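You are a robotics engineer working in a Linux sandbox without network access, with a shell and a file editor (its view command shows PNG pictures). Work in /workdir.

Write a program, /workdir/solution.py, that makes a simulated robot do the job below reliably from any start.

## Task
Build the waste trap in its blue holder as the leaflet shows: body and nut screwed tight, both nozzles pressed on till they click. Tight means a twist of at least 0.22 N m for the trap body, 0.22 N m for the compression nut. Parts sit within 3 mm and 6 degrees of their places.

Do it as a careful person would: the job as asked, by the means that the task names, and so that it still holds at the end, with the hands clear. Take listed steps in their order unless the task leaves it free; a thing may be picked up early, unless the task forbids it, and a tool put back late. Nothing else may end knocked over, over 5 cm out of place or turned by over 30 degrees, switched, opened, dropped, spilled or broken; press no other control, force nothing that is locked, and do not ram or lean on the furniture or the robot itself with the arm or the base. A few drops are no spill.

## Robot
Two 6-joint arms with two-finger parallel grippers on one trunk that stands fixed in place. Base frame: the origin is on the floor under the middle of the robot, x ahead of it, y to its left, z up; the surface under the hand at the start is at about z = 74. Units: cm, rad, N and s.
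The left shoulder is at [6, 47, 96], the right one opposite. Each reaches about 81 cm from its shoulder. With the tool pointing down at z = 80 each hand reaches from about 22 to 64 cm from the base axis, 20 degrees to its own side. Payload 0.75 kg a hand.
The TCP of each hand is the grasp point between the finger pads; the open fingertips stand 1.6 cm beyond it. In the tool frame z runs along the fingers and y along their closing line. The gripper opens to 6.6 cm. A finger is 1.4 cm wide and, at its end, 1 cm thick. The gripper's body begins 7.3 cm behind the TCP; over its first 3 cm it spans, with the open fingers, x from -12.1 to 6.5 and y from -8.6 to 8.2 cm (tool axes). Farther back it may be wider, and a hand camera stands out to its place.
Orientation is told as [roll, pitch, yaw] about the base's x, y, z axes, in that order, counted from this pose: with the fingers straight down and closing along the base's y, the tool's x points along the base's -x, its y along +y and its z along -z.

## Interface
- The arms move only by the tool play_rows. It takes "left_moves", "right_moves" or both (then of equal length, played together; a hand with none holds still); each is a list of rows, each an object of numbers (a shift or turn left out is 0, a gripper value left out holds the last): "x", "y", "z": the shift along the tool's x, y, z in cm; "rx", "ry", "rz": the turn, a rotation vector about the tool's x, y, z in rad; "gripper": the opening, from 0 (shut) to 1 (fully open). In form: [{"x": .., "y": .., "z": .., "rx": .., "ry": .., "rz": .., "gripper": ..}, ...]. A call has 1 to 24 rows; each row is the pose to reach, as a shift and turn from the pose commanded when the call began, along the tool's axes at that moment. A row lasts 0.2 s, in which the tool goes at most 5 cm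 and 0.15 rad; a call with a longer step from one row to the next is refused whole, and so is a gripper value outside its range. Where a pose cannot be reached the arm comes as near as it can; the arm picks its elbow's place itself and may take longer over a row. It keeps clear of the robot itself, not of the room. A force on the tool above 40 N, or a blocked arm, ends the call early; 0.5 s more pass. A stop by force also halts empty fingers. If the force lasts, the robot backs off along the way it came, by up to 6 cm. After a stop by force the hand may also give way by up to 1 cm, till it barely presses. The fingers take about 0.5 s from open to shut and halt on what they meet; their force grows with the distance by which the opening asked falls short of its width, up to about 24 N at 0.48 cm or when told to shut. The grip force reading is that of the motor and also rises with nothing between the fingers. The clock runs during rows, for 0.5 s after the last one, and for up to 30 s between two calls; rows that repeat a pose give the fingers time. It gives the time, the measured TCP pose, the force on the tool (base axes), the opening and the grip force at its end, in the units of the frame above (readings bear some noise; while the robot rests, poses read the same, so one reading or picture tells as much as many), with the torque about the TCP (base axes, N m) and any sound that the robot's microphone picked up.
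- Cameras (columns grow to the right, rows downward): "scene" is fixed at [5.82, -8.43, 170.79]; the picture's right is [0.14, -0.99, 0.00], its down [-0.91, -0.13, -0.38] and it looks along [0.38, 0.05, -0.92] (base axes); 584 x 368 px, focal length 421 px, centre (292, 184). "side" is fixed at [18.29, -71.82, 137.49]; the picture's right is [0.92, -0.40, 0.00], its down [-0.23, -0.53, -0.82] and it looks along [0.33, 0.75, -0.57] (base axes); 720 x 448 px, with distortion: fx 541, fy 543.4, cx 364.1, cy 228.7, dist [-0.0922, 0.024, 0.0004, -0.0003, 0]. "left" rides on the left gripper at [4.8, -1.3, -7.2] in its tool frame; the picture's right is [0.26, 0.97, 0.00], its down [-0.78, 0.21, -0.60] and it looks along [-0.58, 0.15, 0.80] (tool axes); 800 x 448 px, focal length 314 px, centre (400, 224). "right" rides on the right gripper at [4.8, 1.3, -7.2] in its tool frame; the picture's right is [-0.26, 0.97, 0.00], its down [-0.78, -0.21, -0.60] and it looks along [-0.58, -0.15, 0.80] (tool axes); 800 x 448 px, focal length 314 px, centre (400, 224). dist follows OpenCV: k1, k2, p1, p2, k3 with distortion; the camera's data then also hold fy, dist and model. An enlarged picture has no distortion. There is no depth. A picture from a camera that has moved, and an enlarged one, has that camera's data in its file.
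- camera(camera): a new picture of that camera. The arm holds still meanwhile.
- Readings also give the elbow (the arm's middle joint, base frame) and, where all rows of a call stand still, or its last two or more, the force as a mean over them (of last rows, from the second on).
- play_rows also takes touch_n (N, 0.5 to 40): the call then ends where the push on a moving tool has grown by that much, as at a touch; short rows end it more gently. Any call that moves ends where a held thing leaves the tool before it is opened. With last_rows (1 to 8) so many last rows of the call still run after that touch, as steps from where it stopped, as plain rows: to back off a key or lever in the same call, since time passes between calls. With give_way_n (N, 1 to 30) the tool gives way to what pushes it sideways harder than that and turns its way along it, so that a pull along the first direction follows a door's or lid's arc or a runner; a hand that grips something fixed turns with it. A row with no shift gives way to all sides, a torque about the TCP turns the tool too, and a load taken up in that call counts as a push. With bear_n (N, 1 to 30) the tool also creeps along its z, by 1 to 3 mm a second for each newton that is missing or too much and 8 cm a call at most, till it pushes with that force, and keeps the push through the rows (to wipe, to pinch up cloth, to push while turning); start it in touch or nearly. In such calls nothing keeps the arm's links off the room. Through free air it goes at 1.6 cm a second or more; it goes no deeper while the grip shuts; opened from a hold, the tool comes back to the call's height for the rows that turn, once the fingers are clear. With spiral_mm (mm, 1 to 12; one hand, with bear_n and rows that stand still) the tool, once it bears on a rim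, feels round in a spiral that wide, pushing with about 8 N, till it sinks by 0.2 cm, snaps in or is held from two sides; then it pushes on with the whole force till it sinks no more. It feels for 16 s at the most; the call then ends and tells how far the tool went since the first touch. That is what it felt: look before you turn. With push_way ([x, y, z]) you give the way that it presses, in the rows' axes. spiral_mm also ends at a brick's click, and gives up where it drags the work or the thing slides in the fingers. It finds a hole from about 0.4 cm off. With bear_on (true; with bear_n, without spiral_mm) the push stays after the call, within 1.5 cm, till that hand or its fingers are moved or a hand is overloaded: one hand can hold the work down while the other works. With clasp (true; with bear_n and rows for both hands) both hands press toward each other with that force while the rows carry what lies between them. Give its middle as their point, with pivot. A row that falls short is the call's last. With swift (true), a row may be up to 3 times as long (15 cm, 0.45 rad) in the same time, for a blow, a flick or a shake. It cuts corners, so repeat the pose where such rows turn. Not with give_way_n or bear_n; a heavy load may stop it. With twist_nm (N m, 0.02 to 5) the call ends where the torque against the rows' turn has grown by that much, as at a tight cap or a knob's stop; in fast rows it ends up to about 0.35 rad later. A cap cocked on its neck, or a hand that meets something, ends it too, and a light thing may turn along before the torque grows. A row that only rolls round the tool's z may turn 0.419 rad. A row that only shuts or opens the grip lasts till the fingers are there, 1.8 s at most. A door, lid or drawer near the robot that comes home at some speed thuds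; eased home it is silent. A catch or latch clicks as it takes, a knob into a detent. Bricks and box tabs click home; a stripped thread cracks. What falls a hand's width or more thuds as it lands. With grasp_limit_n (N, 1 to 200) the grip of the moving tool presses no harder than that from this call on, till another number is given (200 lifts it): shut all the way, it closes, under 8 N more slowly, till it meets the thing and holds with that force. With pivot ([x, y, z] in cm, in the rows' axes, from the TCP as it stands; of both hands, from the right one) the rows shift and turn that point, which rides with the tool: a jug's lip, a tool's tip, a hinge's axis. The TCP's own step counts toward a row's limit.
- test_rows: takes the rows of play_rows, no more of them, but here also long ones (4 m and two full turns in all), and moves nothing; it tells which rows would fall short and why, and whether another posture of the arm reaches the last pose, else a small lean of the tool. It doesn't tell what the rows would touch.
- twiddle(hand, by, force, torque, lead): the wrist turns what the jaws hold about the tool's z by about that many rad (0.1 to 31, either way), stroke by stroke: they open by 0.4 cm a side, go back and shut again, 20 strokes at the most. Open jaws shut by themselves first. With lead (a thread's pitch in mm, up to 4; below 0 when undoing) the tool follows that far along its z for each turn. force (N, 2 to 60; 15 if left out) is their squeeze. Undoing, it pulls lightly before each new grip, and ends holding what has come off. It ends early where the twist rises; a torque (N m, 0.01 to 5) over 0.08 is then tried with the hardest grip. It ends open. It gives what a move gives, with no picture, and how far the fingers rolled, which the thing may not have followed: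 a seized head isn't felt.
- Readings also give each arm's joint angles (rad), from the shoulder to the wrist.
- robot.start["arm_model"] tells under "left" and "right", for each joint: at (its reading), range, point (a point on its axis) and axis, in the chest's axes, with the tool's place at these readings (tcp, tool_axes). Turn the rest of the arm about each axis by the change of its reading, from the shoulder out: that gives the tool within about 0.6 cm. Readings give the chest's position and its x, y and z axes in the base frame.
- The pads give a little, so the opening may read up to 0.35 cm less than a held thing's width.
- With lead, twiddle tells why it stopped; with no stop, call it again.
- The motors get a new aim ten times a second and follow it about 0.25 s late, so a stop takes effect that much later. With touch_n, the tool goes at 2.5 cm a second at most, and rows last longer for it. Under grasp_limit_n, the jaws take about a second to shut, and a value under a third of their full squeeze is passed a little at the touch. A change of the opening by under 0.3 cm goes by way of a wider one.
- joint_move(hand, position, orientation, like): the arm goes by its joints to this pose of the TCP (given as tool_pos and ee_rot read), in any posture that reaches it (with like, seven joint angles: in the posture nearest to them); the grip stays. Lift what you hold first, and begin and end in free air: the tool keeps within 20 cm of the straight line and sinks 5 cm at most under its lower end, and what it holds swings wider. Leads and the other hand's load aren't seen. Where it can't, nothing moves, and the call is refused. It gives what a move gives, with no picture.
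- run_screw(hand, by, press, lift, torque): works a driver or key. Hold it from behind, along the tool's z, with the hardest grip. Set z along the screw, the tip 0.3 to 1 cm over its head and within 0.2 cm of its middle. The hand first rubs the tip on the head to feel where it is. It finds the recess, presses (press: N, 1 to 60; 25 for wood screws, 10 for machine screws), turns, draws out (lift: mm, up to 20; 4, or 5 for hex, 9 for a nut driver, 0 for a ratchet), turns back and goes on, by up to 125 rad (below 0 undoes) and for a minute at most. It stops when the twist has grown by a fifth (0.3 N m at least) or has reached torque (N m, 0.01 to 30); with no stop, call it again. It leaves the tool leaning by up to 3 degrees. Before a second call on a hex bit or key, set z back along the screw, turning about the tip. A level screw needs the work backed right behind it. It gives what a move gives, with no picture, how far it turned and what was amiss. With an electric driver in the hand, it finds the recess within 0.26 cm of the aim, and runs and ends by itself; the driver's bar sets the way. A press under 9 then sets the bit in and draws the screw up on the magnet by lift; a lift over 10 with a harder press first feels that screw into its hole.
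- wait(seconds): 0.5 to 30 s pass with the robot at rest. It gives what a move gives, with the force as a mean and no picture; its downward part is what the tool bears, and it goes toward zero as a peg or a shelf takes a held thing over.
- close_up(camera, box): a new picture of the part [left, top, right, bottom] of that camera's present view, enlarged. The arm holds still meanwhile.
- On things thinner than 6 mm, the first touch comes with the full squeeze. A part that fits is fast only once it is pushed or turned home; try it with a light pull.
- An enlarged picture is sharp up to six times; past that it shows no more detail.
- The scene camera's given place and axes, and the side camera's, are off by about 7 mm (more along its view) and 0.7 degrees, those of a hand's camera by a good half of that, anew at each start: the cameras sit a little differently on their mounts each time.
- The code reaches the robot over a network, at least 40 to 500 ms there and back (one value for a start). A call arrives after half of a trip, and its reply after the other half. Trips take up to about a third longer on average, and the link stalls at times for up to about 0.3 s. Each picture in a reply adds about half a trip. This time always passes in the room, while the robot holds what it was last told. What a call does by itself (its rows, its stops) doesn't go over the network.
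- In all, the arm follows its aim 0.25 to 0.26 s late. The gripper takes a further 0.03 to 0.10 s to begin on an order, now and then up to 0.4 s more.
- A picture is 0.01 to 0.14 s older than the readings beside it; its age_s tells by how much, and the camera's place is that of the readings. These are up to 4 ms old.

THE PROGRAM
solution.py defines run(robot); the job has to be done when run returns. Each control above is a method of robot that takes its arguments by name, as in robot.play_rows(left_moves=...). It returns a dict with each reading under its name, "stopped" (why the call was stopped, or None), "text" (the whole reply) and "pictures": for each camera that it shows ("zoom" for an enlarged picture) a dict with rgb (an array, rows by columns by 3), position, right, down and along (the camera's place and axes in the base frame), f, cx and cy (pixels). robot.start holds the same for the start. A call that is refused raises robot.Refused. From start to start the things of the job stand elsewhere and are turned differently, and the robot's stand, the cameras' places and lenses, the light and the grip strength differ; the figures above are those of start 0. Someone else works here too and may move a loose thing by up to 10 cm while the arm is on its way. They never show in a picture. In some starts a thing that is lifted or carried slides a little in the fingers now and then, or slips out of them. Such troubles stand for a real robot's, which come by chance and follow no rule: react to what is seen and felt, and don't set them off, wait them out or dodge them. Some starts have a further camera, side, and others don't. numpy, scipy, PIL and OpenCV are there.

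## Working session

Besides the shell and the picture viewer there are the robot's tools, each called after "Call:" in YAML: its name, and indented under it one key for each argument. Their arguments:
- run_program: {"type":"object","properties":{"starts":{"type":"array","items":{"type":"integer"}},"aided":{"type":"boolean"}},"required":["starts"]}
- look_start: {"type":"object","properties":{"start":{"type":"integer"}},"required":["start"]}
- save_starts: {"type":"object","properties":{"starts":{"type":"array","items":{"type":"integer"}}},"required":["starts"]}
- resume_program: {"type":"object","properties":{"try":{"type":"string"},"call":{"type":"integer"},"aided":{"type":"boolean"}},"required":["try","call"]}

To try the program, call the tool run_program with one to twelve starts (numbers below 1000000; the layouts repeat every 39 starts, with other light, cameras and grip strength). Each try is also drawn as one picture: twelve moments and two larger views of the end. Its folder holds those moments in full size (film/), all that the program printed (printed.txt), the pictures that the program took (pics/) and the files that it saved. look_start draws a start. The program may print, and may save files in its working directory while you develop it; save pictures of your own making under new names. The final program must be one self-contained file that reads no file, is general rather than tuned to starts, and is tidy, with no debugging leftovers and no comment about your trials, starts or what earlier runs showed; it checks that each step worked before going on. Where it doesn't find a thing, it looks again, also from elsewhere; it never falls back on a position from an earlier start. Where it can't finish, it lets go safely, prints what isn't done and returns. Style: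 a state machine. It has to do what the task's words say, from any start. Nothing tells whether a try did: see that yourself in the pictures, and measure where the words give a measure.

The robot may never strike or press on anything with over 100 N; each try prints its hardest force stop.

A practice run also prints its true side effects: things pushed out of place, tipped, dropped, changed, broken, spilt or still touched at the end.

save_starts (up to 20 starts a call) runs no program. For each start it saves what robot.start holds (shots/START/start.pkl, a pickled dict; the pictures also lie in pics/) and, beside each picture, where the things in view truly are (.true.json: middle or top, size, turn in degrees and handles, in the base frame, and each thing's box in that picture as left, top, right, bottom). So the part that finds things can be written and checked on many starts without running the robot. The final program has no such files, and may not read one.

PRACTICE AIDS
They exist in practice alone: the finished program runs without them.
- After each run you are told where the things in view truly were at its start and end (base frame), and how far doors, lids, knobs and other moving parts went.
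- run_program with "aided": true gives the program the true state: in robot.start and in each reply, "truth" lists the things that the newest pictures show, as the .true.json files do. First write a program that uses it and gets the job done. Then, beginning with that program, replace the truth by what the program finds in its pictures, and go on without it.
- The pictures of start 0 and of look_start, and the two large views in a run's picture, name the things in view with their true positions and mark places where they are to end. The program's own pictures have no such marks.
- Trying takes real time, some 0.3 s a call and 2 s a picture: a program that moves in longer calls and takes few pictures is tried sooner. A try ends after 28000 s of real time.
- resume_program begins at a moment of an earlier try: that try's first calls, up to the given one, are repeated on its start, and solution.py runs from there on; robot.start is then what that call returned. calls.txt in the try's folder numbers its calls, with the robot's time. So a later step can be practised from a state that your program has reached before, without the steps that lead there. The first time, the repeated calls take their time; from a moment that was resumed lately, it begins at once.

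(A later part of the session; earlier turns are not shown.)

```bash
cd /workdir; ls; ls dev; wc -l dev/p*.py; cat dev/p0_head.py dev/p1_solid.py
```

```text
dev
pics
runs
shots
solution.py
start0
P.json
ba.py
data.py
e1.py
e2.py
e3.py
e4.py
e5.py
e6.py
kin.py
lib.py
mk.sh
mont.py
p0_head.py
p1_solid.py
p2_fit.py
p4_shapes.py
p5_find.py
p6_linkage.py
p7_arm.py
shapes0.py
show.py
tr.py
viz.py
xlib.py
   94 dev/p0_head.py
  145 dev/p1_solid.py
  269 dev/p2_fit.py
   79 dev/p4_shapes.py
  194 dev/p5_find.py
   55 dev/p6_linkage.py
  171 dev/p7_arm.py
 1007 total
"""Builds the waste trap in its holder, step by step as the leaflet shows.

Units are cm, rad, N and s. Poses are 4 x 4 matrices in the base frame unless said otherwise.
"""
import itertools

import cv2
import numpy as np
from scipy import ndimage
from scipy.spatial import ConvexHull
from scipy.spatial.transform import Rotation

TABLE = 74.0
UP = np.array([0.0, 0.0, 1.0])


# ---------------------------------------------------------------- poses

def rot_x(a):
    c, s = np.cos(a), np.sin(a)
    return np.array([[1, 0, 0], [0, c, -s], [0, s, c]])


def rot_y(a):
    c, s = np.cos(a), np.sin(a)
    return np.array([[c, 0, s], [0, 1, 0], [-s, 0, c]])


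def rot_z(a):
    c, s = np.cos(a), np.sin(a)
    return np.array([[c, -s, 0], [s, c, 0], [0, 0, 1]])


def rot_exp(w):
    return cv2.Rodrigues(np.array(w, float))[0]


def rot_log(R):
    return Rotation.from_matrix(R).as_rotvec()


def pose(p=(0, 0, 0), R=None):
    T = np.eye(4)
    T[:3, 3] = p
    if R is not None:
        T[:3, :3] = R
    return T


def inverse(T):
    return pose(-T[:3, :3].T @ T[:3, 3], T[:3, :3].T)


def carry(T, points):
    return np.asarray(points, float) @ T[:3, :3].T + T[:3, 3]


def twist(T):
    """Shift and rotation vector of a pose, as six numbers."""
    return np.concatenate([T[:3, 3], rot_log(T[:3, :3])])


def untwist(x):
    return pose(x[:3], rot_exp(x[3:]))


def shifted(T, d):
    return pose(T[:3, 3] + d, T[:3, :3])


def unit(v):
    v = np.asarray(v, float)
    return v / (np.linalg.norm(v, axis=-1, keepdims=True) + 1e-12)


def wrap(a, period=2 * np.pi):
    return (a + period / 2) % period - period / 2


def swing(a, b):
    """The smallest rotation that takes direction a to direction b."""
    a, b = unit(a), unit(b)
    n = np.cross(a, b)
    return rot_exp(unit(n) * np.arctan2(np.linalg.norm(n), a @ b))


def heading(T):
    return np.arctan2(T[1, 0], T[0, 0])


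def lean(T):
    return np.arccos(np.clip(T[2, 2], -1, 1))


# ---------------------------------------------------------------- shapes

(NOTHING, MAT, SLATE, SAGE, WHITE, GREY, YELLOW, RED, GREEN, BLUE, BLACK, STEEL) = range(12)


class Lathe:
    """A piece turned about its z axis. The profile runs outward along the foot, up, and in again."""

    def __init__(self, profile, paint, at=None):
        self.paint, self.at = paint, np.eye(4) if at is None else at
        profile = np.array(profile, float)
        self.a, self.b = profile, np.roll(profile, -1, axis=0)
        run = self.b - self.a
        self.normal = unit(np.stack([run[:, 1], -run[:, 0]], axis=1))
        self.real = np.maximum(self.a[:, 0], self.b[:, 0]) > 1e-6
        ring = [[np.cos(t), np.sin(t)] for t in np.arange(12) * np.pi / 6]
        self.corners = carry(self.at, [[r * c, r * s, z] for r, z in profile for c, s in ring])

    def cast(self, eye, rays):
        """Distance to the first hit of each ray, and the surface normal there."""
        o, d = carry(inverse(self.at), eye), rays @ self.at[:3, :3]
        a, b, n = self.a[self.real], self.b[self.real], self.normal[self.real]
        flat = np.abs(n[:, 0]) < 1e-6
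        slope = -n[:, 1] / np.where(flat, 1, n[:, 0])
        r0, dr = a[:, 0] + slope * (o[2] - a[:, 1]), slope * d[:, 2:]
        dd, od = (d[:, :2] ** 2).sum(axis=1, keepdims=True), (d[:, :2] @ o[:2])[:, None]
        A, B, C = dd - dr * dr, od - r0 * dr, o[:2] @ o[:2] - r0 * r0
        with np.errstate(all="ignore"):
            t = (-B - np.sign(n[:, 0]) * np.sqrt(B * B - A * C)) / A
            t = np.where(flat, (a[:, 1] - o[2]) / d[:, 2:], t)
            r, z = np.sqrt(o[:2] @ o[:2] + 2 * od * t + dd * t * t), o[2] + t * d[:, 2:]
            run = b - a
            share = ((r - a[:, 0]) * run[:, 0] + (z - a[:, 1]) * run[:, 1]) / (run ** 2).sum(axis=1)
            on = np.abs((r - a[:, 0]) * n[:, 0] + (z - a[:, 1]) * n[:, 1]) < 1e-3
            t = np.where(on & (share >= 0) & (share <= 1) & (t > 0), t, np.inf)
        k = t.argmin(axis=1)
        t = t[np.arange(len(k)), k]
        out = unit((o + np.where(np.isfinite(t), t, 0)[:, None] * d)[:, :2])
        return t, np.column_stack([out * n[k, :1], n[k, 1]]) @ self.at[:3, :3].T

    def edges(self, eye, gap):
        """Points and tangents along the creases and outlines that may show from eye."""
        o = carry(inverse(self.at), eye)
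        far, bearing = np.hypot(o[0], o[1]) + 1e-9, np.arctan2(o[1], o[0])
        points, tangents = [], []
        for i, ((r, z), n, before) in enumerate(zip(self.a, self.normal, np.roll(self.normal, 1, axis=0))):
            if r > 1e-6:
                count = int(np.clip(2 * np.pi * r / gap, 10, 72))
                t = (np.arange(count) + 0.5) * 2 * np.pi / count
                outward = far * np.cos(t) - r
                front, front_before = (m[0] * outward + m[1] * (o[2] - z) > 0 for m in (n, before))
                t = bearing + t[(front | front_before) if n @ before < 0.6 else (front != front_before)]
                points.append(np.column_stack([r * np.cos(t), r * np.sin(t), np.full(len(t), z)]))
                tangents.append(np.column_stack([-np.sin(t), np.cos(t), 0 * t]))
            run = self.b[i] - self.a[i]
            count = int(min(np.hypot(*run) / gap + 0.5, 24))
            if n[0] > 0.05 and count and abs(c := (r - n[1] * (o[2] - z) / n[0]) / far) < 1:
                rz = self.a[i] + np.outer((np.arange(count) + 0.5) / count, run)
                for t in (bearing + np.arccos(c), bearing - np.arccos(c)):
                    spin = np.array([[np.cos(t), np.sin(t), 0], [0, 0, 1]])
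                    points.append(rz @ spin)
                    tangents.append(np.tile(unit(run @ spin), (count, 1)))
        return carry(self.at, np.vstack(points)), np.vstack(tangents) @ self.at[:3, :3].T


class Block:
    """A convex piece with flat faces. With lines, only these pairs of corners count as its edges."""

    def __init__(self, corners, paint, lines=None):
        self.paint, self.corners = paint, np.array(corners, float)
        hull = ConvexHull(self.corners)
        planes = hull.equations
        self.planes = planes[np.unique(planes.round(5) + 0.0, axis=0, return_index=True)[1]]
        if lines is None:
            lines = sorted({tuple(sorted(set(hull.simplices[i]) & set(hull.simplices[j])))
                            for i, near in enumerate(hull.neighbors) for j in near
                            if planes[i, :3] @ planes[j, :3] < 0.995})
        self.lines = [self.corners[list(ends)] for ends in lines]

    def cast(self, eye, rays):
        toward, height = rays @ self.planes[:, :3].T, self.planes[:, :3] @ eye + self.planes[:, 3]
        with np.errstate(all="ignore"):
            t = -height / toward
        enter = np.where(toward < 0, t, -np.inf)
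        first, last = enter.max(axis=1), np.where(toward >= 0, t, np.inf).min(axis=1)
        return np.where((first <= last) & (first > 0), first, np.inf), self.planes[enter.argmax(axis=1), :3]

    def edges(self, eye, gap):
        points, tangents = [np.zeros((0, 3))], [np.zeros((0, 3))]
        for a, b in self.lines:
            count = int(min(np.linalg.norm(b - a) / gap + 0.4, 40))
            points.append(a + np.outer((np.arange(count) + 0.5) / max(count, 1), b - a))
            tangents.append(np.tile(unit(b - a), (count, 1)))
        return np.vstack(points), np.vstack(tangents)


def prism(outline, low, high, paint, lines=None):
    return Block([[x, y, z] for z in (low, high) for x, y in outline], paint, lines)


def box(x0, x1, y0, y1, low, high, paint, lines=None):
    return prism([(x0, y0), (x1, y0), (x1, y1), (x0, y1)], low, high, paint, lines)


def hexagon(radius):
    return [(radius * np.cos(t), radius * np.sin(t)) for t in np.arange(6) * np.pi / 3]


class Solid:
    """A rigid thing made of pieces."""

    def __init__(self, *pieces):
        self.pieces = pieces
        self.corners = np.vstack([piece.corners for piece in pieces])
        self.balls = []
        for piece in pieces:
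            middle = (piece.corners.min(axis=0) + piece.corners.max(axis=0)) / 2
            self.balls.append((middle, 1.05 * np.linalg.norm(piece.corners - middle, axis=1).max()))
        self.middle = (self.corners.min(axis=0) + self.corners.max(axis=0)) / 2
        self.radius = np.linalg.norm(self.corners - self.middle, axis=1).max()

    def edges(self, eye, gap):
        points, tangents = zip(*(piece.edges(eye, gap) for piece in self.pieces))
        return np.vstack(points), np.vstack(tangents)


def cast(placed, eye, rays):
    """What unit rays from eye meet among (solid, pose) pairs: distance, normal, paint and index."""
    n = len(rays)
    depth, normal, paint, index = np.full(n, np.inf), np.zeros((n, 3)), np.zeros(n, int), np.full(n, -1)
    for k, (solid, T) in enumerate(placed):
        o, d = carry(inverse(T), eye), rays @ T[:3, :3]
        for piece, (middle, radius) in zip(solid.pieces, solid.balls):
            to = middle - o
            outside = to @ to - radius ** 2
            near = np.flatnonzero(d @ to > (np.sqrt(outside) if outside > 0 else -np.inf))
            if len(near):
                t, facing = piece.cast(o, d[near])
                first = t < depth[near]
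                near = near[first]
                depth[near], normal[near] = t[first], facing[first] @ T[:3, :3].T
                paint[near], index[near] = piece.paint, k
    return depth, normal, paint, index
```

```bash
cd /workdir; cat dev/p2_fit.py
```

```text
# ---------------------------------------------------------------- fitting shapes to pictures

class Link:
    """A pose relative to a parent, with the belief that a fit starts from. No spread means it is fixed."""

    def __init__(self, T, spread=None):
        self.T, self.fitted_spread = T.copy(), None
        self.believe(spread)

    def believe(self, spread):
        """Takes six standard deviations in the link's own axes, or their covariance."""
        self.mean = self.T.copy()
        self.spread = np.diag(np.square(spread)) if np.ndim(spread) == 1 else spread

    def drift(self):
        return twist(inverse(self.mean) @ self.T)


class Frame:
    """A chain of links from the base frame. With a solid, it is a thing in the room."""

    def __init__(self, *links, solid=None):
        self.links, self.solid = links, solid

    @property
    def T(self):
        T = np.eye(4)
        for link in self.links:
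            T = T @ link.T
        return T


# For each paint: the range of its log brightness, its two tints, and how far these scatter.
PAINTS = {
    MAT: (4.2, 4.8, 0.103, -0.006, 0.015),
    SLATE: (3.7, 4.7, -0.083, -0.003, 0.02),
    SAGE: (4.4, 5.1, 0.005, 0.028, 0.01),
    WHITE: (4.75, 5.6, 0.038, 0.002, 0.014),
    GREY: (4.1, 4.95, 0.007, -0.002, 0.013),
    YELLOW: (4.3, 5.2, 0.36, 0.073, 0.045),
    RED: (3.8, 4.8, 0.36, -0.14, 0.05),
    GREEN: (3.7, 4.7, -0.083, 0.225, 0.05),
    BLUE: (3.4, 4.8, -0.31, -0.05, 0.06),
    BLACK: (2.0, 4.0, 0.03, 0.003, 0.025),
    STEEL: (4.7, 5.7, 0.01, 0.0, 0.03),
}
MAT_COLOUR = np.array([112.0, 94.0, 80.0])
USUAL_LIGHT = {MAT: 4.62, SLATE: 4.35, SAGE: 4.9, WHITE: 5.08}


def shades(rgb):
    """Log brightness and two tints of colours."""
    r, g, b = np.moveaxis(rgb, -1, 0)
    total = r + g + b + 24
    return np.stack([np.log(total / 3), (r - b) / total, (g - (r + b) / 2) / total], axis=-1)


def likeness(shade, paint):
    """From 0 to 1: how well shades suit a paint."""
    low, high, a, b, scatter = PAINTS[paint]
    off = ((np.maximum(low - shade[..., 0], 0) + np.maximum(shade[..., 0] - high, 0)) / 0.15) ** 2
    off = off + ((shade[..., 1] - a) ** 2 + 2 * (shade[..., 2] - b) ** 2) / scatter ** 2
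    return 1 / (1 + (off / 5) ** 2)


class View:
    """A picture and the frame of its camera. The gains undo that camera's brightness and colour cast."""

    def __init__(self, picture, camera, gains=(1, 1, 1)):
        self.camera, self.f = camera, picture["f"]
        self.centre = np.array([picture["cx"], picture["cy"]]) - 0.5
        self.rgb = cv2.GaussianBlur(picture["rgb"] * np.float32(gains), (0, 0), 0.6)
        self.size = np.array(self.rgb.shape[1::-1])
        self.shade, self.maps = shades(self.rgb), {}

    def expose(self, room):
        """Brings the picture to the brightness that the paints of the known things usually have."""
        pixels = np.mgrid[8:self.size[0]:20, 8:self.size[1]:20].reshape(2, -1).T
        paint = cast([(thing.solid, thing.T) for thing in room], self.camera.T[:3, 3], self.rays(pixels))[2]
        light = lookup(self.shade, pixels)[:, 0]
        lack = np.concatenate([np.zeros(9)] + [usual - light[paint == known] for known, usual in USUAL_LIGHT.items()])
        self.rgb = self.rgb * np.float32(np.exp(np.clip(np.median(lack), -0.5, 0.5)))
        self.shade, self.maps = shades(self.rgb), {}

    def map(self, paint, blur=0):
        """Where the picture has that paint."""
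        if (paint, blur) not in self.maps:
            self.maps[paint, blur] = (cv2.GaussianBlur(self.map(paint), (0, 0), blur) if blur
                                      else likeness(self.shade, paint).astype(np.float32))
        return self.maps[paint, blur]

    def project(self, points):
        local = carry(inverse(self.camera.T), points)
        return self.centre + self.f * local[..., :2] / np.maximum(local[..., 2:], 1e-3)

    def rays(self, pixels):
        local = np.column_stack([(pixels - self.centre) / self.f, np.ones(len(pixels))])
        return unit(local) @ self.camera.T[:3, :3].T

    def holds(self, pixels, margin=3):
        return ((pixels > margin) & (pixels < self.size - 1 - margin)).all(axis=-1)


def camera_pose(picture):
    axes = np.column_stack([picture[k] for k in ("right", "down", "along")])
    return pose(picture["position"], Rotation.from_matrix(axes).as_matrix())


def lookup(image, pixels):
    """The image's values at any array of pixels, with the channels last."""
    count = pixels.size // 2
    flat = np.zeros((count // 256 + 1, 256, 2), np.float32)
    flat.reshape(-1, 2)[:count] = pixels.reshape(-1, 2)
    found = cv2.remap(image, flat, None, cv2.INTER_LINEAR, borderMode=cv2.BORDER_REPLICATE)
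    found = found.reshape(flat.size // 2, -1)
    return found[:count].reshape(*pixels.shape[:-1], found.shape[1])


class Outline:
    """Points on the edges of one thing that a view should show, and where it does show them."""

    def __init__(self, view, thing, room, spacing=7.0):
        self.view, self.thing = view, thing
        T, eye = thing.T, view.camera.T[:3, 3]
        self.eye = carry(inverse(T), eye)
        self.gap = spacing * np.linalg.norm(self.eye - thing.solid.middle) / view.f
        points, tangents = thing.solid.edges(self.eye, self.gap)
        pixels = view.project(carry(T, points))
        self.kept = np.flatnonzero(view.holds(pixels))
        self.points, self.pixels = points[self.kept], pixels[self.kept]
        if not len(self.kept):
            return
        along = unit(view.project(carry(T, self.points + 0.01 * tangents[self.kept])) - self.pixels)
        self.across = np.column_stack([-along[:, 1], along[:, 0]])
        sides = np.vstack([self.pixels + s * self.across for s in (0, -1.0, 1.0)])
        depth, normal, paint, index = (a.reshape(3, len(along), *a.shape[1:]) for a in
                                       cast([(t.solid, t.T) for t in room], eye, view.rays(sides)))
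        own = np.linalg.norm(carry(T, self.points) - eye, axis=1)
        depth = np.minimum(depth, 1e4)
        mine = index[1:] == room.index(thing)
        shows = (depth[0] > own - 0.15) & mine.any(axis=0) & (mine | (depth[1:] > own - 0.3)).all(axis=0)
        step = ((paint[1] != paint[2]) | (np.abs(depth[1] - depth[2]) > 0.4 + 6 * own / view.f)
                | ((normal[1] * normal[2]).sum(axis=1) < 0.6))
        good = shows & step
        self.kept, self.points, self.pixels = self.kept[good], self.points[good], self.pixels[good]
        flip = (~mine[0] | (mine[1] & (depth[2] < depth[1])))[good, None]
        self.across = np.where(flip, -self.across[good], self.across[good])
        self.inside, self.outside = np.where(flip, paint[:0:-1, good].T, paint[1:, good].T).T

    def __len__(self):
        return len(self.kept)

    def search(self, reach):
        """Finds the likeliest edges within reach pixels across each point."""
        steps = np.arange(-reach - 3, reach + 3.01, 0.5)
        line = self.pixels[:, None] + steps[:, None] * self.across[:, None]
        along = self.across[:, None, ::-1] * [1, -1]
        colour = sum(lookup(self.view.rgb, line + s * along) for s in (-1.2, 0, 1.2)) / 3
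        change = colour[:, 2:] - colour[:, :-2]
        grey = change.mean(axis=2, keepdims=True)
        strength = np.sqrt(grey[..., 0] ** 2 + 3 * ((change - grey) ** 2).sum(axis=2))
        left, middle, right = strength[:, 4:-6], strength[:, 5:-5], strength[:, 6:-4]
        peak = (middle > left) & (middle >= right)
        offset = steps[6:-6] + 0.25 * (left - right) / np.minimum(left - 2 * middle + right, -1e-6) * peak
        score = peak * middle ** 2 / (middle ** 2 + 4.0 ** 2) * (middle / strength.max(axis=1, keepdims=True).clip(1e-3)) ** 0.5
        shade = shades(colour)
        for paint in set(self.inside):
            rows = self.inside == paint
            inner, outer = (likeness(shade[rows, k:k - 12], paint) for k in (1, 11))
            apart = (self.outside[rows] != paint)[:, None]
            score[rows] *= (0.05 + 0.95 * inner) * np.where(apart, 1 - 0.7 * outer, 0.05 + 0.65 * outer)
        score *= self.view.holds(line[:, 6:-6], 1)
        best = np.argsort(-score, axis=1)[:, :4]
        self.offsets, self.scores = np.take_along_axis(offset, best, 1), np.take_along_axis(score, best, 1)

    def misfit(self, tolerance):
        """Each point's distance from its best edge, and the weight that it deserves."""
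        moved = ((self.view.project(carry(self.thing.T, self.points)) - self.pixels) * self.across).sum(axis=1)
        miss = moved[:, None] - self.offsets
        weight = self.scores / (1 + (miss / tolerance) ** 2) ** 2
        best = np.arange(len(miss)), weight.argmax(axis=1)
        return miss[best], weight[best]

    def local(self):
        return carry(inverse(self.view.camera.T) @ self.thing.T, self.points)

    def pull(self):
        """How each point's pixel moves across its edge as the point moves before the camera."""
        local = self.local()
        slant = (self.across * local[:, :2]).sum(axis=1) / local[:, 2]
        return np.column_stack([self.across, -slant]) * (self.view.f / local[:, 2:])

    def motions(self):
        """For each loose link, how its six freedoms move each point before the camera."""
        local, found = self.local(), {}
        for frame, sign in ((self.thing, 1), (self.view.camera, -1)):
            T = inverse(self.view.camera.T)
            for link in frame.links:
                T = T @ link.T
                if link.spread is not None:
                    axes = np.broadcast_to(T[:3, :3].T, (len(local), 3, 3))
                    motion = np.concatenate([axes, np.cross(axes, (local - T[:3, 3])[:, None])], axis=1)
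                    found[link] = found.get(link, 0) + sign * motion
        return found

    def slopes(self):
        pull = self.pull()
        return {link: np.einsum("nij,nj->ni", motion, pull) for link, motion in self.motions().items()}


def loose_links(frames):
    return list(dict.fromkeys(link for frame in frames for link in frame.links if link.spread is not None))


def adjust(outlines, links, tolerance, noise=1.5):
    """One Gauss-Newton step of the links toward the edges found and toward their beliefs."""
    place = {link: slice(6 * i, 6 * i + 6) for i, link in enumerate(links)}
    H, g = np.zeros((6 * len(links),) * 2), np.zeros(6 * len(links))
    for link, at in place.items():
        H[at, at] = np.linalg.inv(link.spread)
        g[at] = H[at, at] @ link.drift()
    for outline in outlines:
        miss, weight = outline.misfit(tolerance)
        weight = weight / max(noise, tolerance) ** 2
        slopes = {link: slope for link, slope in outline.slopes().items() if link in place}
        for link, slope in slopes.items():
            g[place[link]] += slope.T @ (weight * miss)
            for other, other_slope in slopes.items():
                H[place[link], place[other]] += slope.T @ (weight[:, None] * other_slope)
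    covariance = np.linalg.inv(H)
    for link, at in place.items():
        link.T, link.fitted_spread = link.T @ untwist(-covariance[at] @ g), covariance[at, at]


def fit(views, things, room, reaches=(10, 5, 3), links=None):
    """Moves the loose links until the things' edges lie on those in the views."""
    if links is None:
        links = loose_links([view.camera for view in views] + list(things))
    for reach in reaches:
        outlines = [o for view in views for thing in things if len(o := Outline(view, thing, room))]
        for outline in outlines:
            outline.search(reach)
        for share in (0.7, 0.5, 0.35, 0.25):
            adjust(outlines, links, max(share * reach, 0.8))


def align(view, things, room, link, blurs=(12, 8, 5, 3, 2), tries=400):
    """Searches one link's whole spread for the pose that puts the things' outlines on their paints."""
    dice, centre, scatter = np.random.default_rng(0), np.zeros(6), link.spread
    for blur in blurs:
        steps = dice.multivariate_normal(centre, scatter, tries, method="eigh")
        steps[0], score = centre, np.zeros(tries)
        for thing in things:
            outline = Outline(view, thing, room, 9.0)
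            if not len(outline) or not (rim := outline.inside != outline.outside).any():
                continue
            local = outline.local()[rim] + np.einsum("ki,nij->knj", steps, outline.motions()[link][rim])
            pixels = view.centre + view.f * local[..., :2] / np.maximum(local[..., 2:], 0.5)
            for paint in set(outline.inside[rim]):
                rows = outline.inside[rim] == paint
                aside, image = (1 + 0.7 * blur) * outline.across[rim][rows], view.map(paint, blur)
                step = lookup(image, pixels[:, rows] - aside) - lookup(image, pixels[:, rows] + aside)
                score += step.sum(axis=(1, 2)) / np.sqrt(rim.sum() + 10)
        drift = link.drift() + steps
        best = steps[np.argsort(0.02 * (drift @ np.linalg.inv(link.spread) * drift).sum(axis=1) - score)[:tries // 16]]
        link.T = link.T @ untwist(best[:5].mean(axis=0))
        scatter = 1.5 * np.cov(best.T) + 0.1 * scatter
```

```bash
cd /workdir; cat dev/p4_shapes.py dev/p6_linkage.py dev/p7_arm.py
```

```text
# ---------------------------------------------------------------- the things of the job, z = 0 at the foot

def turned(paint, *profile, at=None):
    return Lathe(profile, paint, at)


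def holder_shape():
    wall = [(3.92, 1.2), (3.92, 2.82), (2.8, 2.82), (2.61, 2.65), (2.61, 1.2)]
    sides = [Block([(*hexagon(r)[j], z) for r, z in wall for j in (k - 1, k)], SLATE) for k in range(6)]
    screws = [turned(STEEL, (0, 1.1), (0.3, 1.1), (0.3, 1.42), (0, 1.42), at=pose((x, y, 0)))
              for x in (-4, 4) for y in (-5, 5)]
    return Solid(box(-4.98, 4.98, -5.97, 5.97, 0, 1.2, SLATE), *sides, *screws)


def leaflet_shape():
    """A sheet that leans back from its foot; only its lower edges stand out against the table."""
    sheet = [[(0.525 * z + back, y, z) for back in (0, 0.3) for z in heights for y in (-21, 21)]
             for heights in ((0.1, 10), (10, 26.3))]
    return Solid(Block(sheet[0], WHITE, [(0, 1), (0, 2), (1, 3)]), Block(sheet[1], WHITE, []))


def body_shape():
    shell = turned(WHITE, (2.9, 0), (2.9, 5.77), (2.2, 5.77), (2.2, 7.8), (1.89, 7.8), (1.64, 7.35),
                   (1.64, 5.5), (2.5, 5.5), (2.5, 0))
    outlet = turned(WHITE, (0, 2.51), (1.6, 2.51), (1.6, 4.52), (1.95, 4.52), (1.95, 6), (1.33, 6), (1.33, 3),
                    (0, 3), at=pose((0, 0, 3.48), rot_y(np.pi / 2)))
    return Solid(shell, outlet)


def pipe_shape():
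    tube = turned(WHITE, (1.28, 0), (1.6, 0), (1.6, 10.03), (2.1, 10.03), (2.1, 11.5), (1.28, 11.5))
    sockets = [turned(WHITE, (0, 6.4), (1.255, 6.4), (1.255, 9.5), (0.86, 9.5), (0.86, 8), (0, 8),
                      at=pose((side * 4.8, 0, 0))) for side in (-1, 1)]
    arms = [turned(WHITE, (0, 1.36), (0.91, 1.36), (0.91, 3.9), (0, 3.9),
                   at=pose((0, 0, 7), rot_y(side * np.pi / 2))) for side in (-1, 1)]
    return Solid(tube, *sockets, *arms)


def finger_shape(side):
    """One finger in the tool frame, with y counted from its pad."""
    mirror = [1, side, 1]
    blade = [(0.87, -0.04, 1.6), (0.87, 0.16, 1.6), (-0.11, -0.04, 1.6), (-0.11, 0.16, 1.6),
             (1.78, 0.4, -3), (1.78, 2.18, -3), (-2.11, 0.51, -4), (-2.11, 2.2, -4)]
    root = [(1.8, 0.5, -3), (1.8, 2.3, -3), (-2.3, 0.6, -4), (-2.3, 2.3, -4),
            (-3.4, 0.8, -7.3), (-3.4, 2.4, -7.3), (2.2, 0.7, -7.3), (2.2, 2.4, -7.3)]
    knuckle = [(2 + 1.25 * np.cos(t), y, 1.25 * np.sin(t) - 5.6) for t in np.arange(10) * np.pi / 5
               for y in (0.55, 2.35)]
    return Solid(Block(np.multiply(blade, mirror), BLACK, [(1, 5), (0, 2), (2, 6)]),
                 Block(np.multiply(root, mirror), BLACK, []), Block(np.multiply(knuckle, mirror), BLACK, []))


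FINGERS = {side: finger_shape(side) for side in (1, -1)}

SHAPES = {
    "holder": holder_shape(),
    "mat": Solid(box(-12, 22, -25, 25, -1, -0.5, MAT, [])),
    "board": Solid(box(-3.6, 3.6, -19, 19, 0, 0.78, SAGE), box(-3.4, 3.4, 14.15, 15.9, 0.78, 1.58, SAGE),
                   turned(SAGE, (0, 0.78), (1.21, 0.78), (1.21, 2.85), (0, 2.85), at=pose((0, -12.5, 0)))),
    "leaflet": leaflet_shape(),
    "bottom": Solid(prism(hexagon(2.44), 0, 2.02, WHITE),
                    turned(WHITE, (0, 2.02), (2.82, 2.02), (2.82, 4.06), (2.44, 4.06), (2.44, 5.6), (2.11, 5.6),
                           (2.11, 2.48), (0, 2.48))),
    "catcher": Solid(turned(BLUE, (0, 0), (1.85, 0), (1.97, 0.15), (1.97, 2.28), (1.73, 2.28), (1.73, 0.2),
                            (0.355, 0.2), (0.355, 3.78), (0.65, 3.78), (0.65, 5), (0, 5))),
    "seal": Solid(turned(BLACK, (2.57, 0), (2.825, 0), (2.88, 0.055), (2.88, 0.445), (2.825, 0.5), (2.57, 0.5),
                         (2.515, 0.445), (2.515, 0.055))),
    "body": body_shape(),
    "cone": Solid(turned(RED, (1.65, 0), (1.72, 0), (1.87, 0.45), (2.145, 0.45), (2.145, 0.9), (1.68, 0.9))),
    "nut": Solid(turned(GREY, (2.3, 0), (2.64, 0), (2.64, 2.2), (1.78, 2.2), (1.64, 2.05), (1.64, 1.9),
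                        (2.3, 1.9))),
    "pipe": pipe_shape(),
    "valve": Solid(turned(YELLOW, (0, 0), (0.69, 0), (0.8, 0.12), (0.8, 1.47), (0.6, 1.47), (0.6, 2.68),
                          (0.48, 2.8), (0, 2.8))),
    "nozzle": Solid(turned(GREY, (1.3, 0), (1.62, 0), (1.62, 1.3), (1.02, 1.3), (1.05, 3.8), (0.9, 4.4),
                           (0.68, 4.4), (0.68, 1), (1.3, 1))),
    "washer": Solid(turned(GREEN, (0.95, 0), (1.2, 0), (1.2, 0.73), (1.99, 0.73), (1.99, 1.2), (0.95, 1.2))),
}


# ---------------------------------------------------------------- arm geometry

UPPER_ARM, FOREARM, WRIST = np.array([5.955, 0.0, 30.0]), 30.0, 19.97
DOWN = np.diag([-1.0, 1.0, -1.0])


def hand_axes(yaw, pitch=0.0):
    """Tool axes with the fingers down, then swung toward the heading yaw by pitch."""
    return rot_z(yaw) @ rot_y(-pitch) @ DOWN


class Linkage:
    """The six joints of one arm."""

    def __init__(self, model, chest):
        self.shoulder = np.array(model["point"][1]) + chest
        self.sense = -np.sign(model["axis"][0][2])
        self.limits = np.delete(np.array(model["range"]), 2, axis=0)

    def chain(self, q):
        """Elbow, wrist and tool pose at joint angles q."""
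        R = rot_z(-self.sense * q[0]) @ rot_y(q[1])
        elbow = self.shoulder + R @ UPPER_ARM
        R = R @ rot_y(q[2] - np.pi / 2)
        wrist = elbow + FOREARM * R[:, 0]
        R = R @ rot_x(-self.sense * q[3]) @ rot_y(q[4]) @ rot_x(-self.sense * q[5])
        return elbow, wrist, pose(wrist + WRIST * R[:, 0], R @ rot_y(np.pi / 2))

    def tool(self, q):
        return self.chain(q)[2]

    def solve(self, T):
        """Joint angles for a tool pose, elbow up and wrist bent down, or None beyond reach."""
        w = T[:3, 3] - WRIST * T[:3, 2] - self.shoulder
        upper, span = np.linalg.norm(UPPER_ARM), np.linalg.norm(w)
        if not 12 < span < upper + FOREARM - 0.01:
            return None
        bearing, r = np.arctan2(w[1], w[0]), np.hypot(w[0], w[1])
        tip = np.arctan2(r, w[2]) - np.arccos((upper ** 2 + span ** 2 - FOREARM ** 2) / (2 * upper * span))
        slope = np.arctan2(upper * np.cos(tip) - w[2], r - upper * np.sin(tip))
        q1 = tip - np.arctan2(UPPER_ARM[0], UPPER_ARM[2])
        W = (rot_z(bearing) @ rot_y(slope)).T @ T[:3, :3] @ rot_y(-np.pi / 2)
        rolls = np.arctan2(W[1, 0], -W[2, 0]), np.arctan2(W[0, 1], W[0, 2])
        return np.array([-self.sense * bearing, q1, slope + np.pi / 2 - q1, -self.sense * rolls[0],
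                         np.arccos(np.clip(W[0, 0], -1, 1)), -self.sense * rolls[1]])

    def allows(self, q, margin=0.0):
        """Whether q keeps off the joints' stops, a stretched elbow and a straight wrist."""
        inside = (q > self.limits[:, 0] + 0.03 + margin) & (q < self.limits[:, 1] - 0.03 - margin)
        return inside.all() and q[2] > 0.36 + margin and q[4] > 0.15 + margin

    def bearing(self, p):
        return np.arctan2(p[1] - self.shoulder[1], p[0] - self.shoulder[0])


# ---------------------------------------------------------------- one arm with its hand and camera

OPEN = 6.6
# Half the dead band that friction gives each joint: the command must lead the joint by this much.
DEAD_BAND = np.array([0.0025, 0.011, 0.011, 0.003, 0.0045, 0.0025])
# How far the readings may be off: the six joints, the shoulder's place, and the hand on the wrist.
FAULT_SPREAD = np.array([0.008, 0.012, 0.012, 0.035, 0.035, 0.06, 0.4, 0.4, 0.4, 0.1, 0.1, 0.25, 0.005, 0.005, 0.02])
LOCAL_SPREAD = np.array([0.08, 0.08, 0.08, 0.004, 0.004, 0.004])


class Arm:
    """Moves one hand by true poses. Its pictures teach it how these differ from its readings."""

    def __init__(self, robot, side):
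        self.robot, self.side, self.held = robot, side, None
        self.linkage = Linkage(robot.start["arm_model"][side], np.array(robot.start["chest position"]))
        self.faults, self.fault_spread, self.local_fault = np.zeros(15), np.diag(FAULT_SPREAD ** 2), np.zeros(6)
        self.tool, self.lead, self.gains = Link(np.eye(4)), np.zeros(6), np.ones(3)
        self.pads = {sign: Link(np.eye(4)) for sign in FINGERS}
        self.fingers = [Frame(self.tool, self.pads[sign], solid=FINGERS[sign]) for sign in FINGERS]
        self.q = np.delete(robot.start[side + "_joint angles"], 2)
        self.read(robot.start)
        self.mount = inverse(self.linkage.tool(self.q)) @ camera_pose(robot.start["pictures"][side])
        self.eye = Link(self.mount)
        self.camera = Frame(self.tool, self.eye)
        self.home = self.joints(pose((24, np.sign(self.linkage.shoulder[1]) * 45, 106), DOWN))

    def model(self, q, faults):
        return shifted(self.linkage.tool(q + faults[:6]), faults[6:9]) @ untwist(faults[9:])

    def true(self, q):
        """The pose that the tool truly has when the joints read q."""
        return self.model(q, self.faults) @ untwist(self.local_fault)

    def joints(self, T):
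        """The joint readings that put the tool truly at T, or None beyond reach."""
        T = T @ inverse(untwist(self.faults[9:]) @ untwist(self.local_fault))
        q = self.linkage.solve(shifted(T, -self.faults[6:9]))
        return None if q is None else q - self.faults[:6]

    def note(self, reading):
        q = self.linkage.solve(reading)
        if q is not None:
            self.local_fault *= np.exp(-np.abs(q - self.q).max() / 0.4)
            self.q = q
        self.tool.T = self.true(self.q)

    def read(self, reply):
        value = {key[len(self.side) + 1:]: item for key, item in reply.items() if key.startswith(self.side + "_")}
        self.note(pose(value["tool_pos"], Rotation.from_euler("xyz", value["ee_rot"]).as_matrix() @ DOWN))
        self.opening, self.reply = value["opening"], reply
        self.force, self.moment = np.array(value.get("mean force", value["force"])), np.array(value["moment"])
        for sign, pad in self.pads.items():
            pad.T = pose((0, sign * self.opening / 2, 0))

    def view(self, target=None, zoom=1.0):
        """A new picture from the hand's camera; with a zoom, enlarged around a point."""
        if zoom > 1:
            first = self.robot.start["pictures"][self.side]
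            size, local = np.array(first["rgb"].shape[1::-1]), carry(inverse(self.camera.T), target)
            centre = np.array([first["cx"], first["cy"]]) + first["f"] * local[:2] / local[2]
            corner = np.clip(centre - size / zoom / 2, 0, size - size / zoom)
            reply = self.robot.close_up(camera=self.side, box=np.r_[corner, corner + size / zoom].tolist())
        else:
            reply = self.robot.camera(camera=self.side)
        picture, before = next(iter(reply["pictures"].values())), self.q
        self.note(camera_pose(picture) @ inverse(self.mount))
        self.lead = self.lead - (self.q - before)
        return View(picture, self.camera, self.gains)

    def fault_slopes(self):
        here = inverse(self.model(self.q, self.faults))
        return np.column_stack([twist(here @ self.model(self.q, self.faults + step)) / 1e-4
                                for step in 1e-4 * np.eye(15)])

    def doubt(self):
        """Lets a fit move the tool as far as its true pose is still unknown."""
        slopes = self.fault_slopes()
        self.tool.T = self.model(self.q, self.faults)
        self.tool.believe(slopes @ self.fault_spread @ slopes.T + np.diag(LOCAL_SPREAD ** 2))
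        self.tool.T = self.true(self.q)

    def learn(self):
        """Takes the fitted pose of the tool into the estimate of the readings' faults."""
        gain = self.fault_spread @ self.fault_slopes().T @ np.linalg.inv(self.tool.spread)
        self.faults = self.faults + gain @ self.tool.drift()
        self.fault_spread = self.fault_spread + 0.7 * gain @ (self.tool.fitted_spread - self.tool.spread) @ gain.T
        self.local_fault = twist(inverse(self.model(self.q, self.faults)) @ self.tool.T)

    def play(self, path, opening=None, touching=False, **options):
        """Follows joint readings row by row, with the command ahead of each joint by its dead band.

        While touching, a command that the arm cannot follow is remembered as a push."""
        for first in range(0, len(path), 24):
            last, lead, wanted = self.q, self.lead, np.clip(self.lead, -DEAD_BAND, DEAD_BAND)
            origin, rows, part = inverse(self.linkage.tool(self.q + lead)), [], path[first:first + 24]
            for q in part:
                moving = np.abs(q - last) > 0.001
                wanted, last = np.where(moving, np.sign(q - last) * DEAD_BAND, wanted), np.where(moving, q, last)
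                lead = wanted if len(part) < 4 else lead + np.clip(wanted - lead, -0.008, 0.008)
                step = twist(origin @ self.linkage.tool(q + lead))
                rows.append(dict(zip(("x", "y", "z", "rx", "ry", "rz"), step.tolist())))
                if opening is not None:
                    rows[-1]["gripper"] = float(np.clip(opening / OPEN, 0, 1))
            self.send("play_rows", **{self.side + "_moves": rows}, **options)
            if self.reply["stopped"]:
                return False
            self.lead = part[-1] + lead - self.q
            if not touching:
                self.lead = np.clip(self.lead, -DEAD_BAND, DEAD_BAND)
        return True

    def send(self, control, **arguments):
        self.read(getattr(self.robot, control)(**arguments))
        self.lead = np.zeros(6)

    def stay(self, opening=None, rows=1, **options):
        """Holds the command as it is, and moves only the fingers."""
        aim, row = self.q + self.lead, {"x": 0.0} if opening is None else {"gripper": min(opening / OPEN, 1.0)}
        self.send("play_rows", **{self.side + "_moves": [row] * rows}, **options)
        self.lead = aim - self.q

    def line(self, T, pace):
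        """Joint readings along the straight way to a true pose, as far as the arm reaches."""
        start, turn = self.tool.T, rot_log(self.tool.T[:3, :3].T @ T[:3, :3])
        shift, path = T[:3, 3] - start[:3, 3], []
        count = int(max(np.linalg.norm(shift) / pace, np.linalg.norm(turn) / min(0.06 * pace, 0.1))) + 1
        for share in np.arange(1, count + 1) / count:
            q = self.joints(pose(start[:3, 3] + share * shift, start[:3, :3] @ rot_exp(share * turn)))
            if q is None or not self.linkage.allows(q) or np.abs(q - (path[-1] if path else self.q)).max() > 1:
                break
            path.append(q)
        return path

    def move(self, T, pace=1.5, **options):
        return self.play(self.line(T, pace), **options)

    def sweep(self, q, pace=3.8):
        """Goes to joint readings q by the direct way of the joints, starting and ending gently."""
        shares = np.linspace(0, 1, 41)
        poses = [self.linkage.tool(self.q + share * (q - self.q)) for share in shares]
        steps = np.array([twist(inverse(a) @ b) for a, b in zip(poses, poses[1:])])
        rows = np.maximum(np.linalg.norm(steps[:, :3], axis=1) / pace, np.linalg.norm(steps[:, 3:], axis=1) / 0.115)
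        count = int(rows.sum()) + 4
        speed = np.minimum(np.minimum(np.arange(count) + 1, count - np.arange(count)) / 3, 1)
        shares = np.interp(np.cumsum(speed) / speed.sum() * rows.sum(), np.r_[0, np.cumsum(rows)], shares)
        return self.play([self.q + share * (q - self.q) for share in shares])

    def miss(self, T, point):
        """How far a point of the tool is from where the pose T would put it."""
        return carry(self.tool.T, point) - carry(T, point)

    def settle(self, T, point=(0, 0, 0), across=0.05, height=0.15, tries=6):
        """Corrects small errors of a point of the tool, at last by the light wrist joints alone."""
        for _ in range(tries):
            miss, turn = self.miss(T, point), rot_log(self.tool.T[:3, :3] @ T[:3, :3].T)
            if abs(miss[2]) > height or np.linalg.norm(miss[:2]) > 0.3 or np.linalg.norm(turn) > 0.025:
                self.move(T)
            elif np.linalg.norm(miss[:2]) > across:
                self.play([self.q + self.wrist_turn(-miss[:2], point)])
            else:
                return True
        return False

    def wrist_turn(self, shift, point):
        """The turn of the wrist that shifts a point of the tool sideways by that much."""
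        turns = np.eye(6)[3:5]
        slopes = np.column_stack([self.miss(self.true(self.q - 0.001 * turn), point)[:2] / 0.001 for turn in turns])
        return np.linalg.solve(slopes.T @ slopes + 4 * np.eye(2), slopes.T @ shift) @ turns
```

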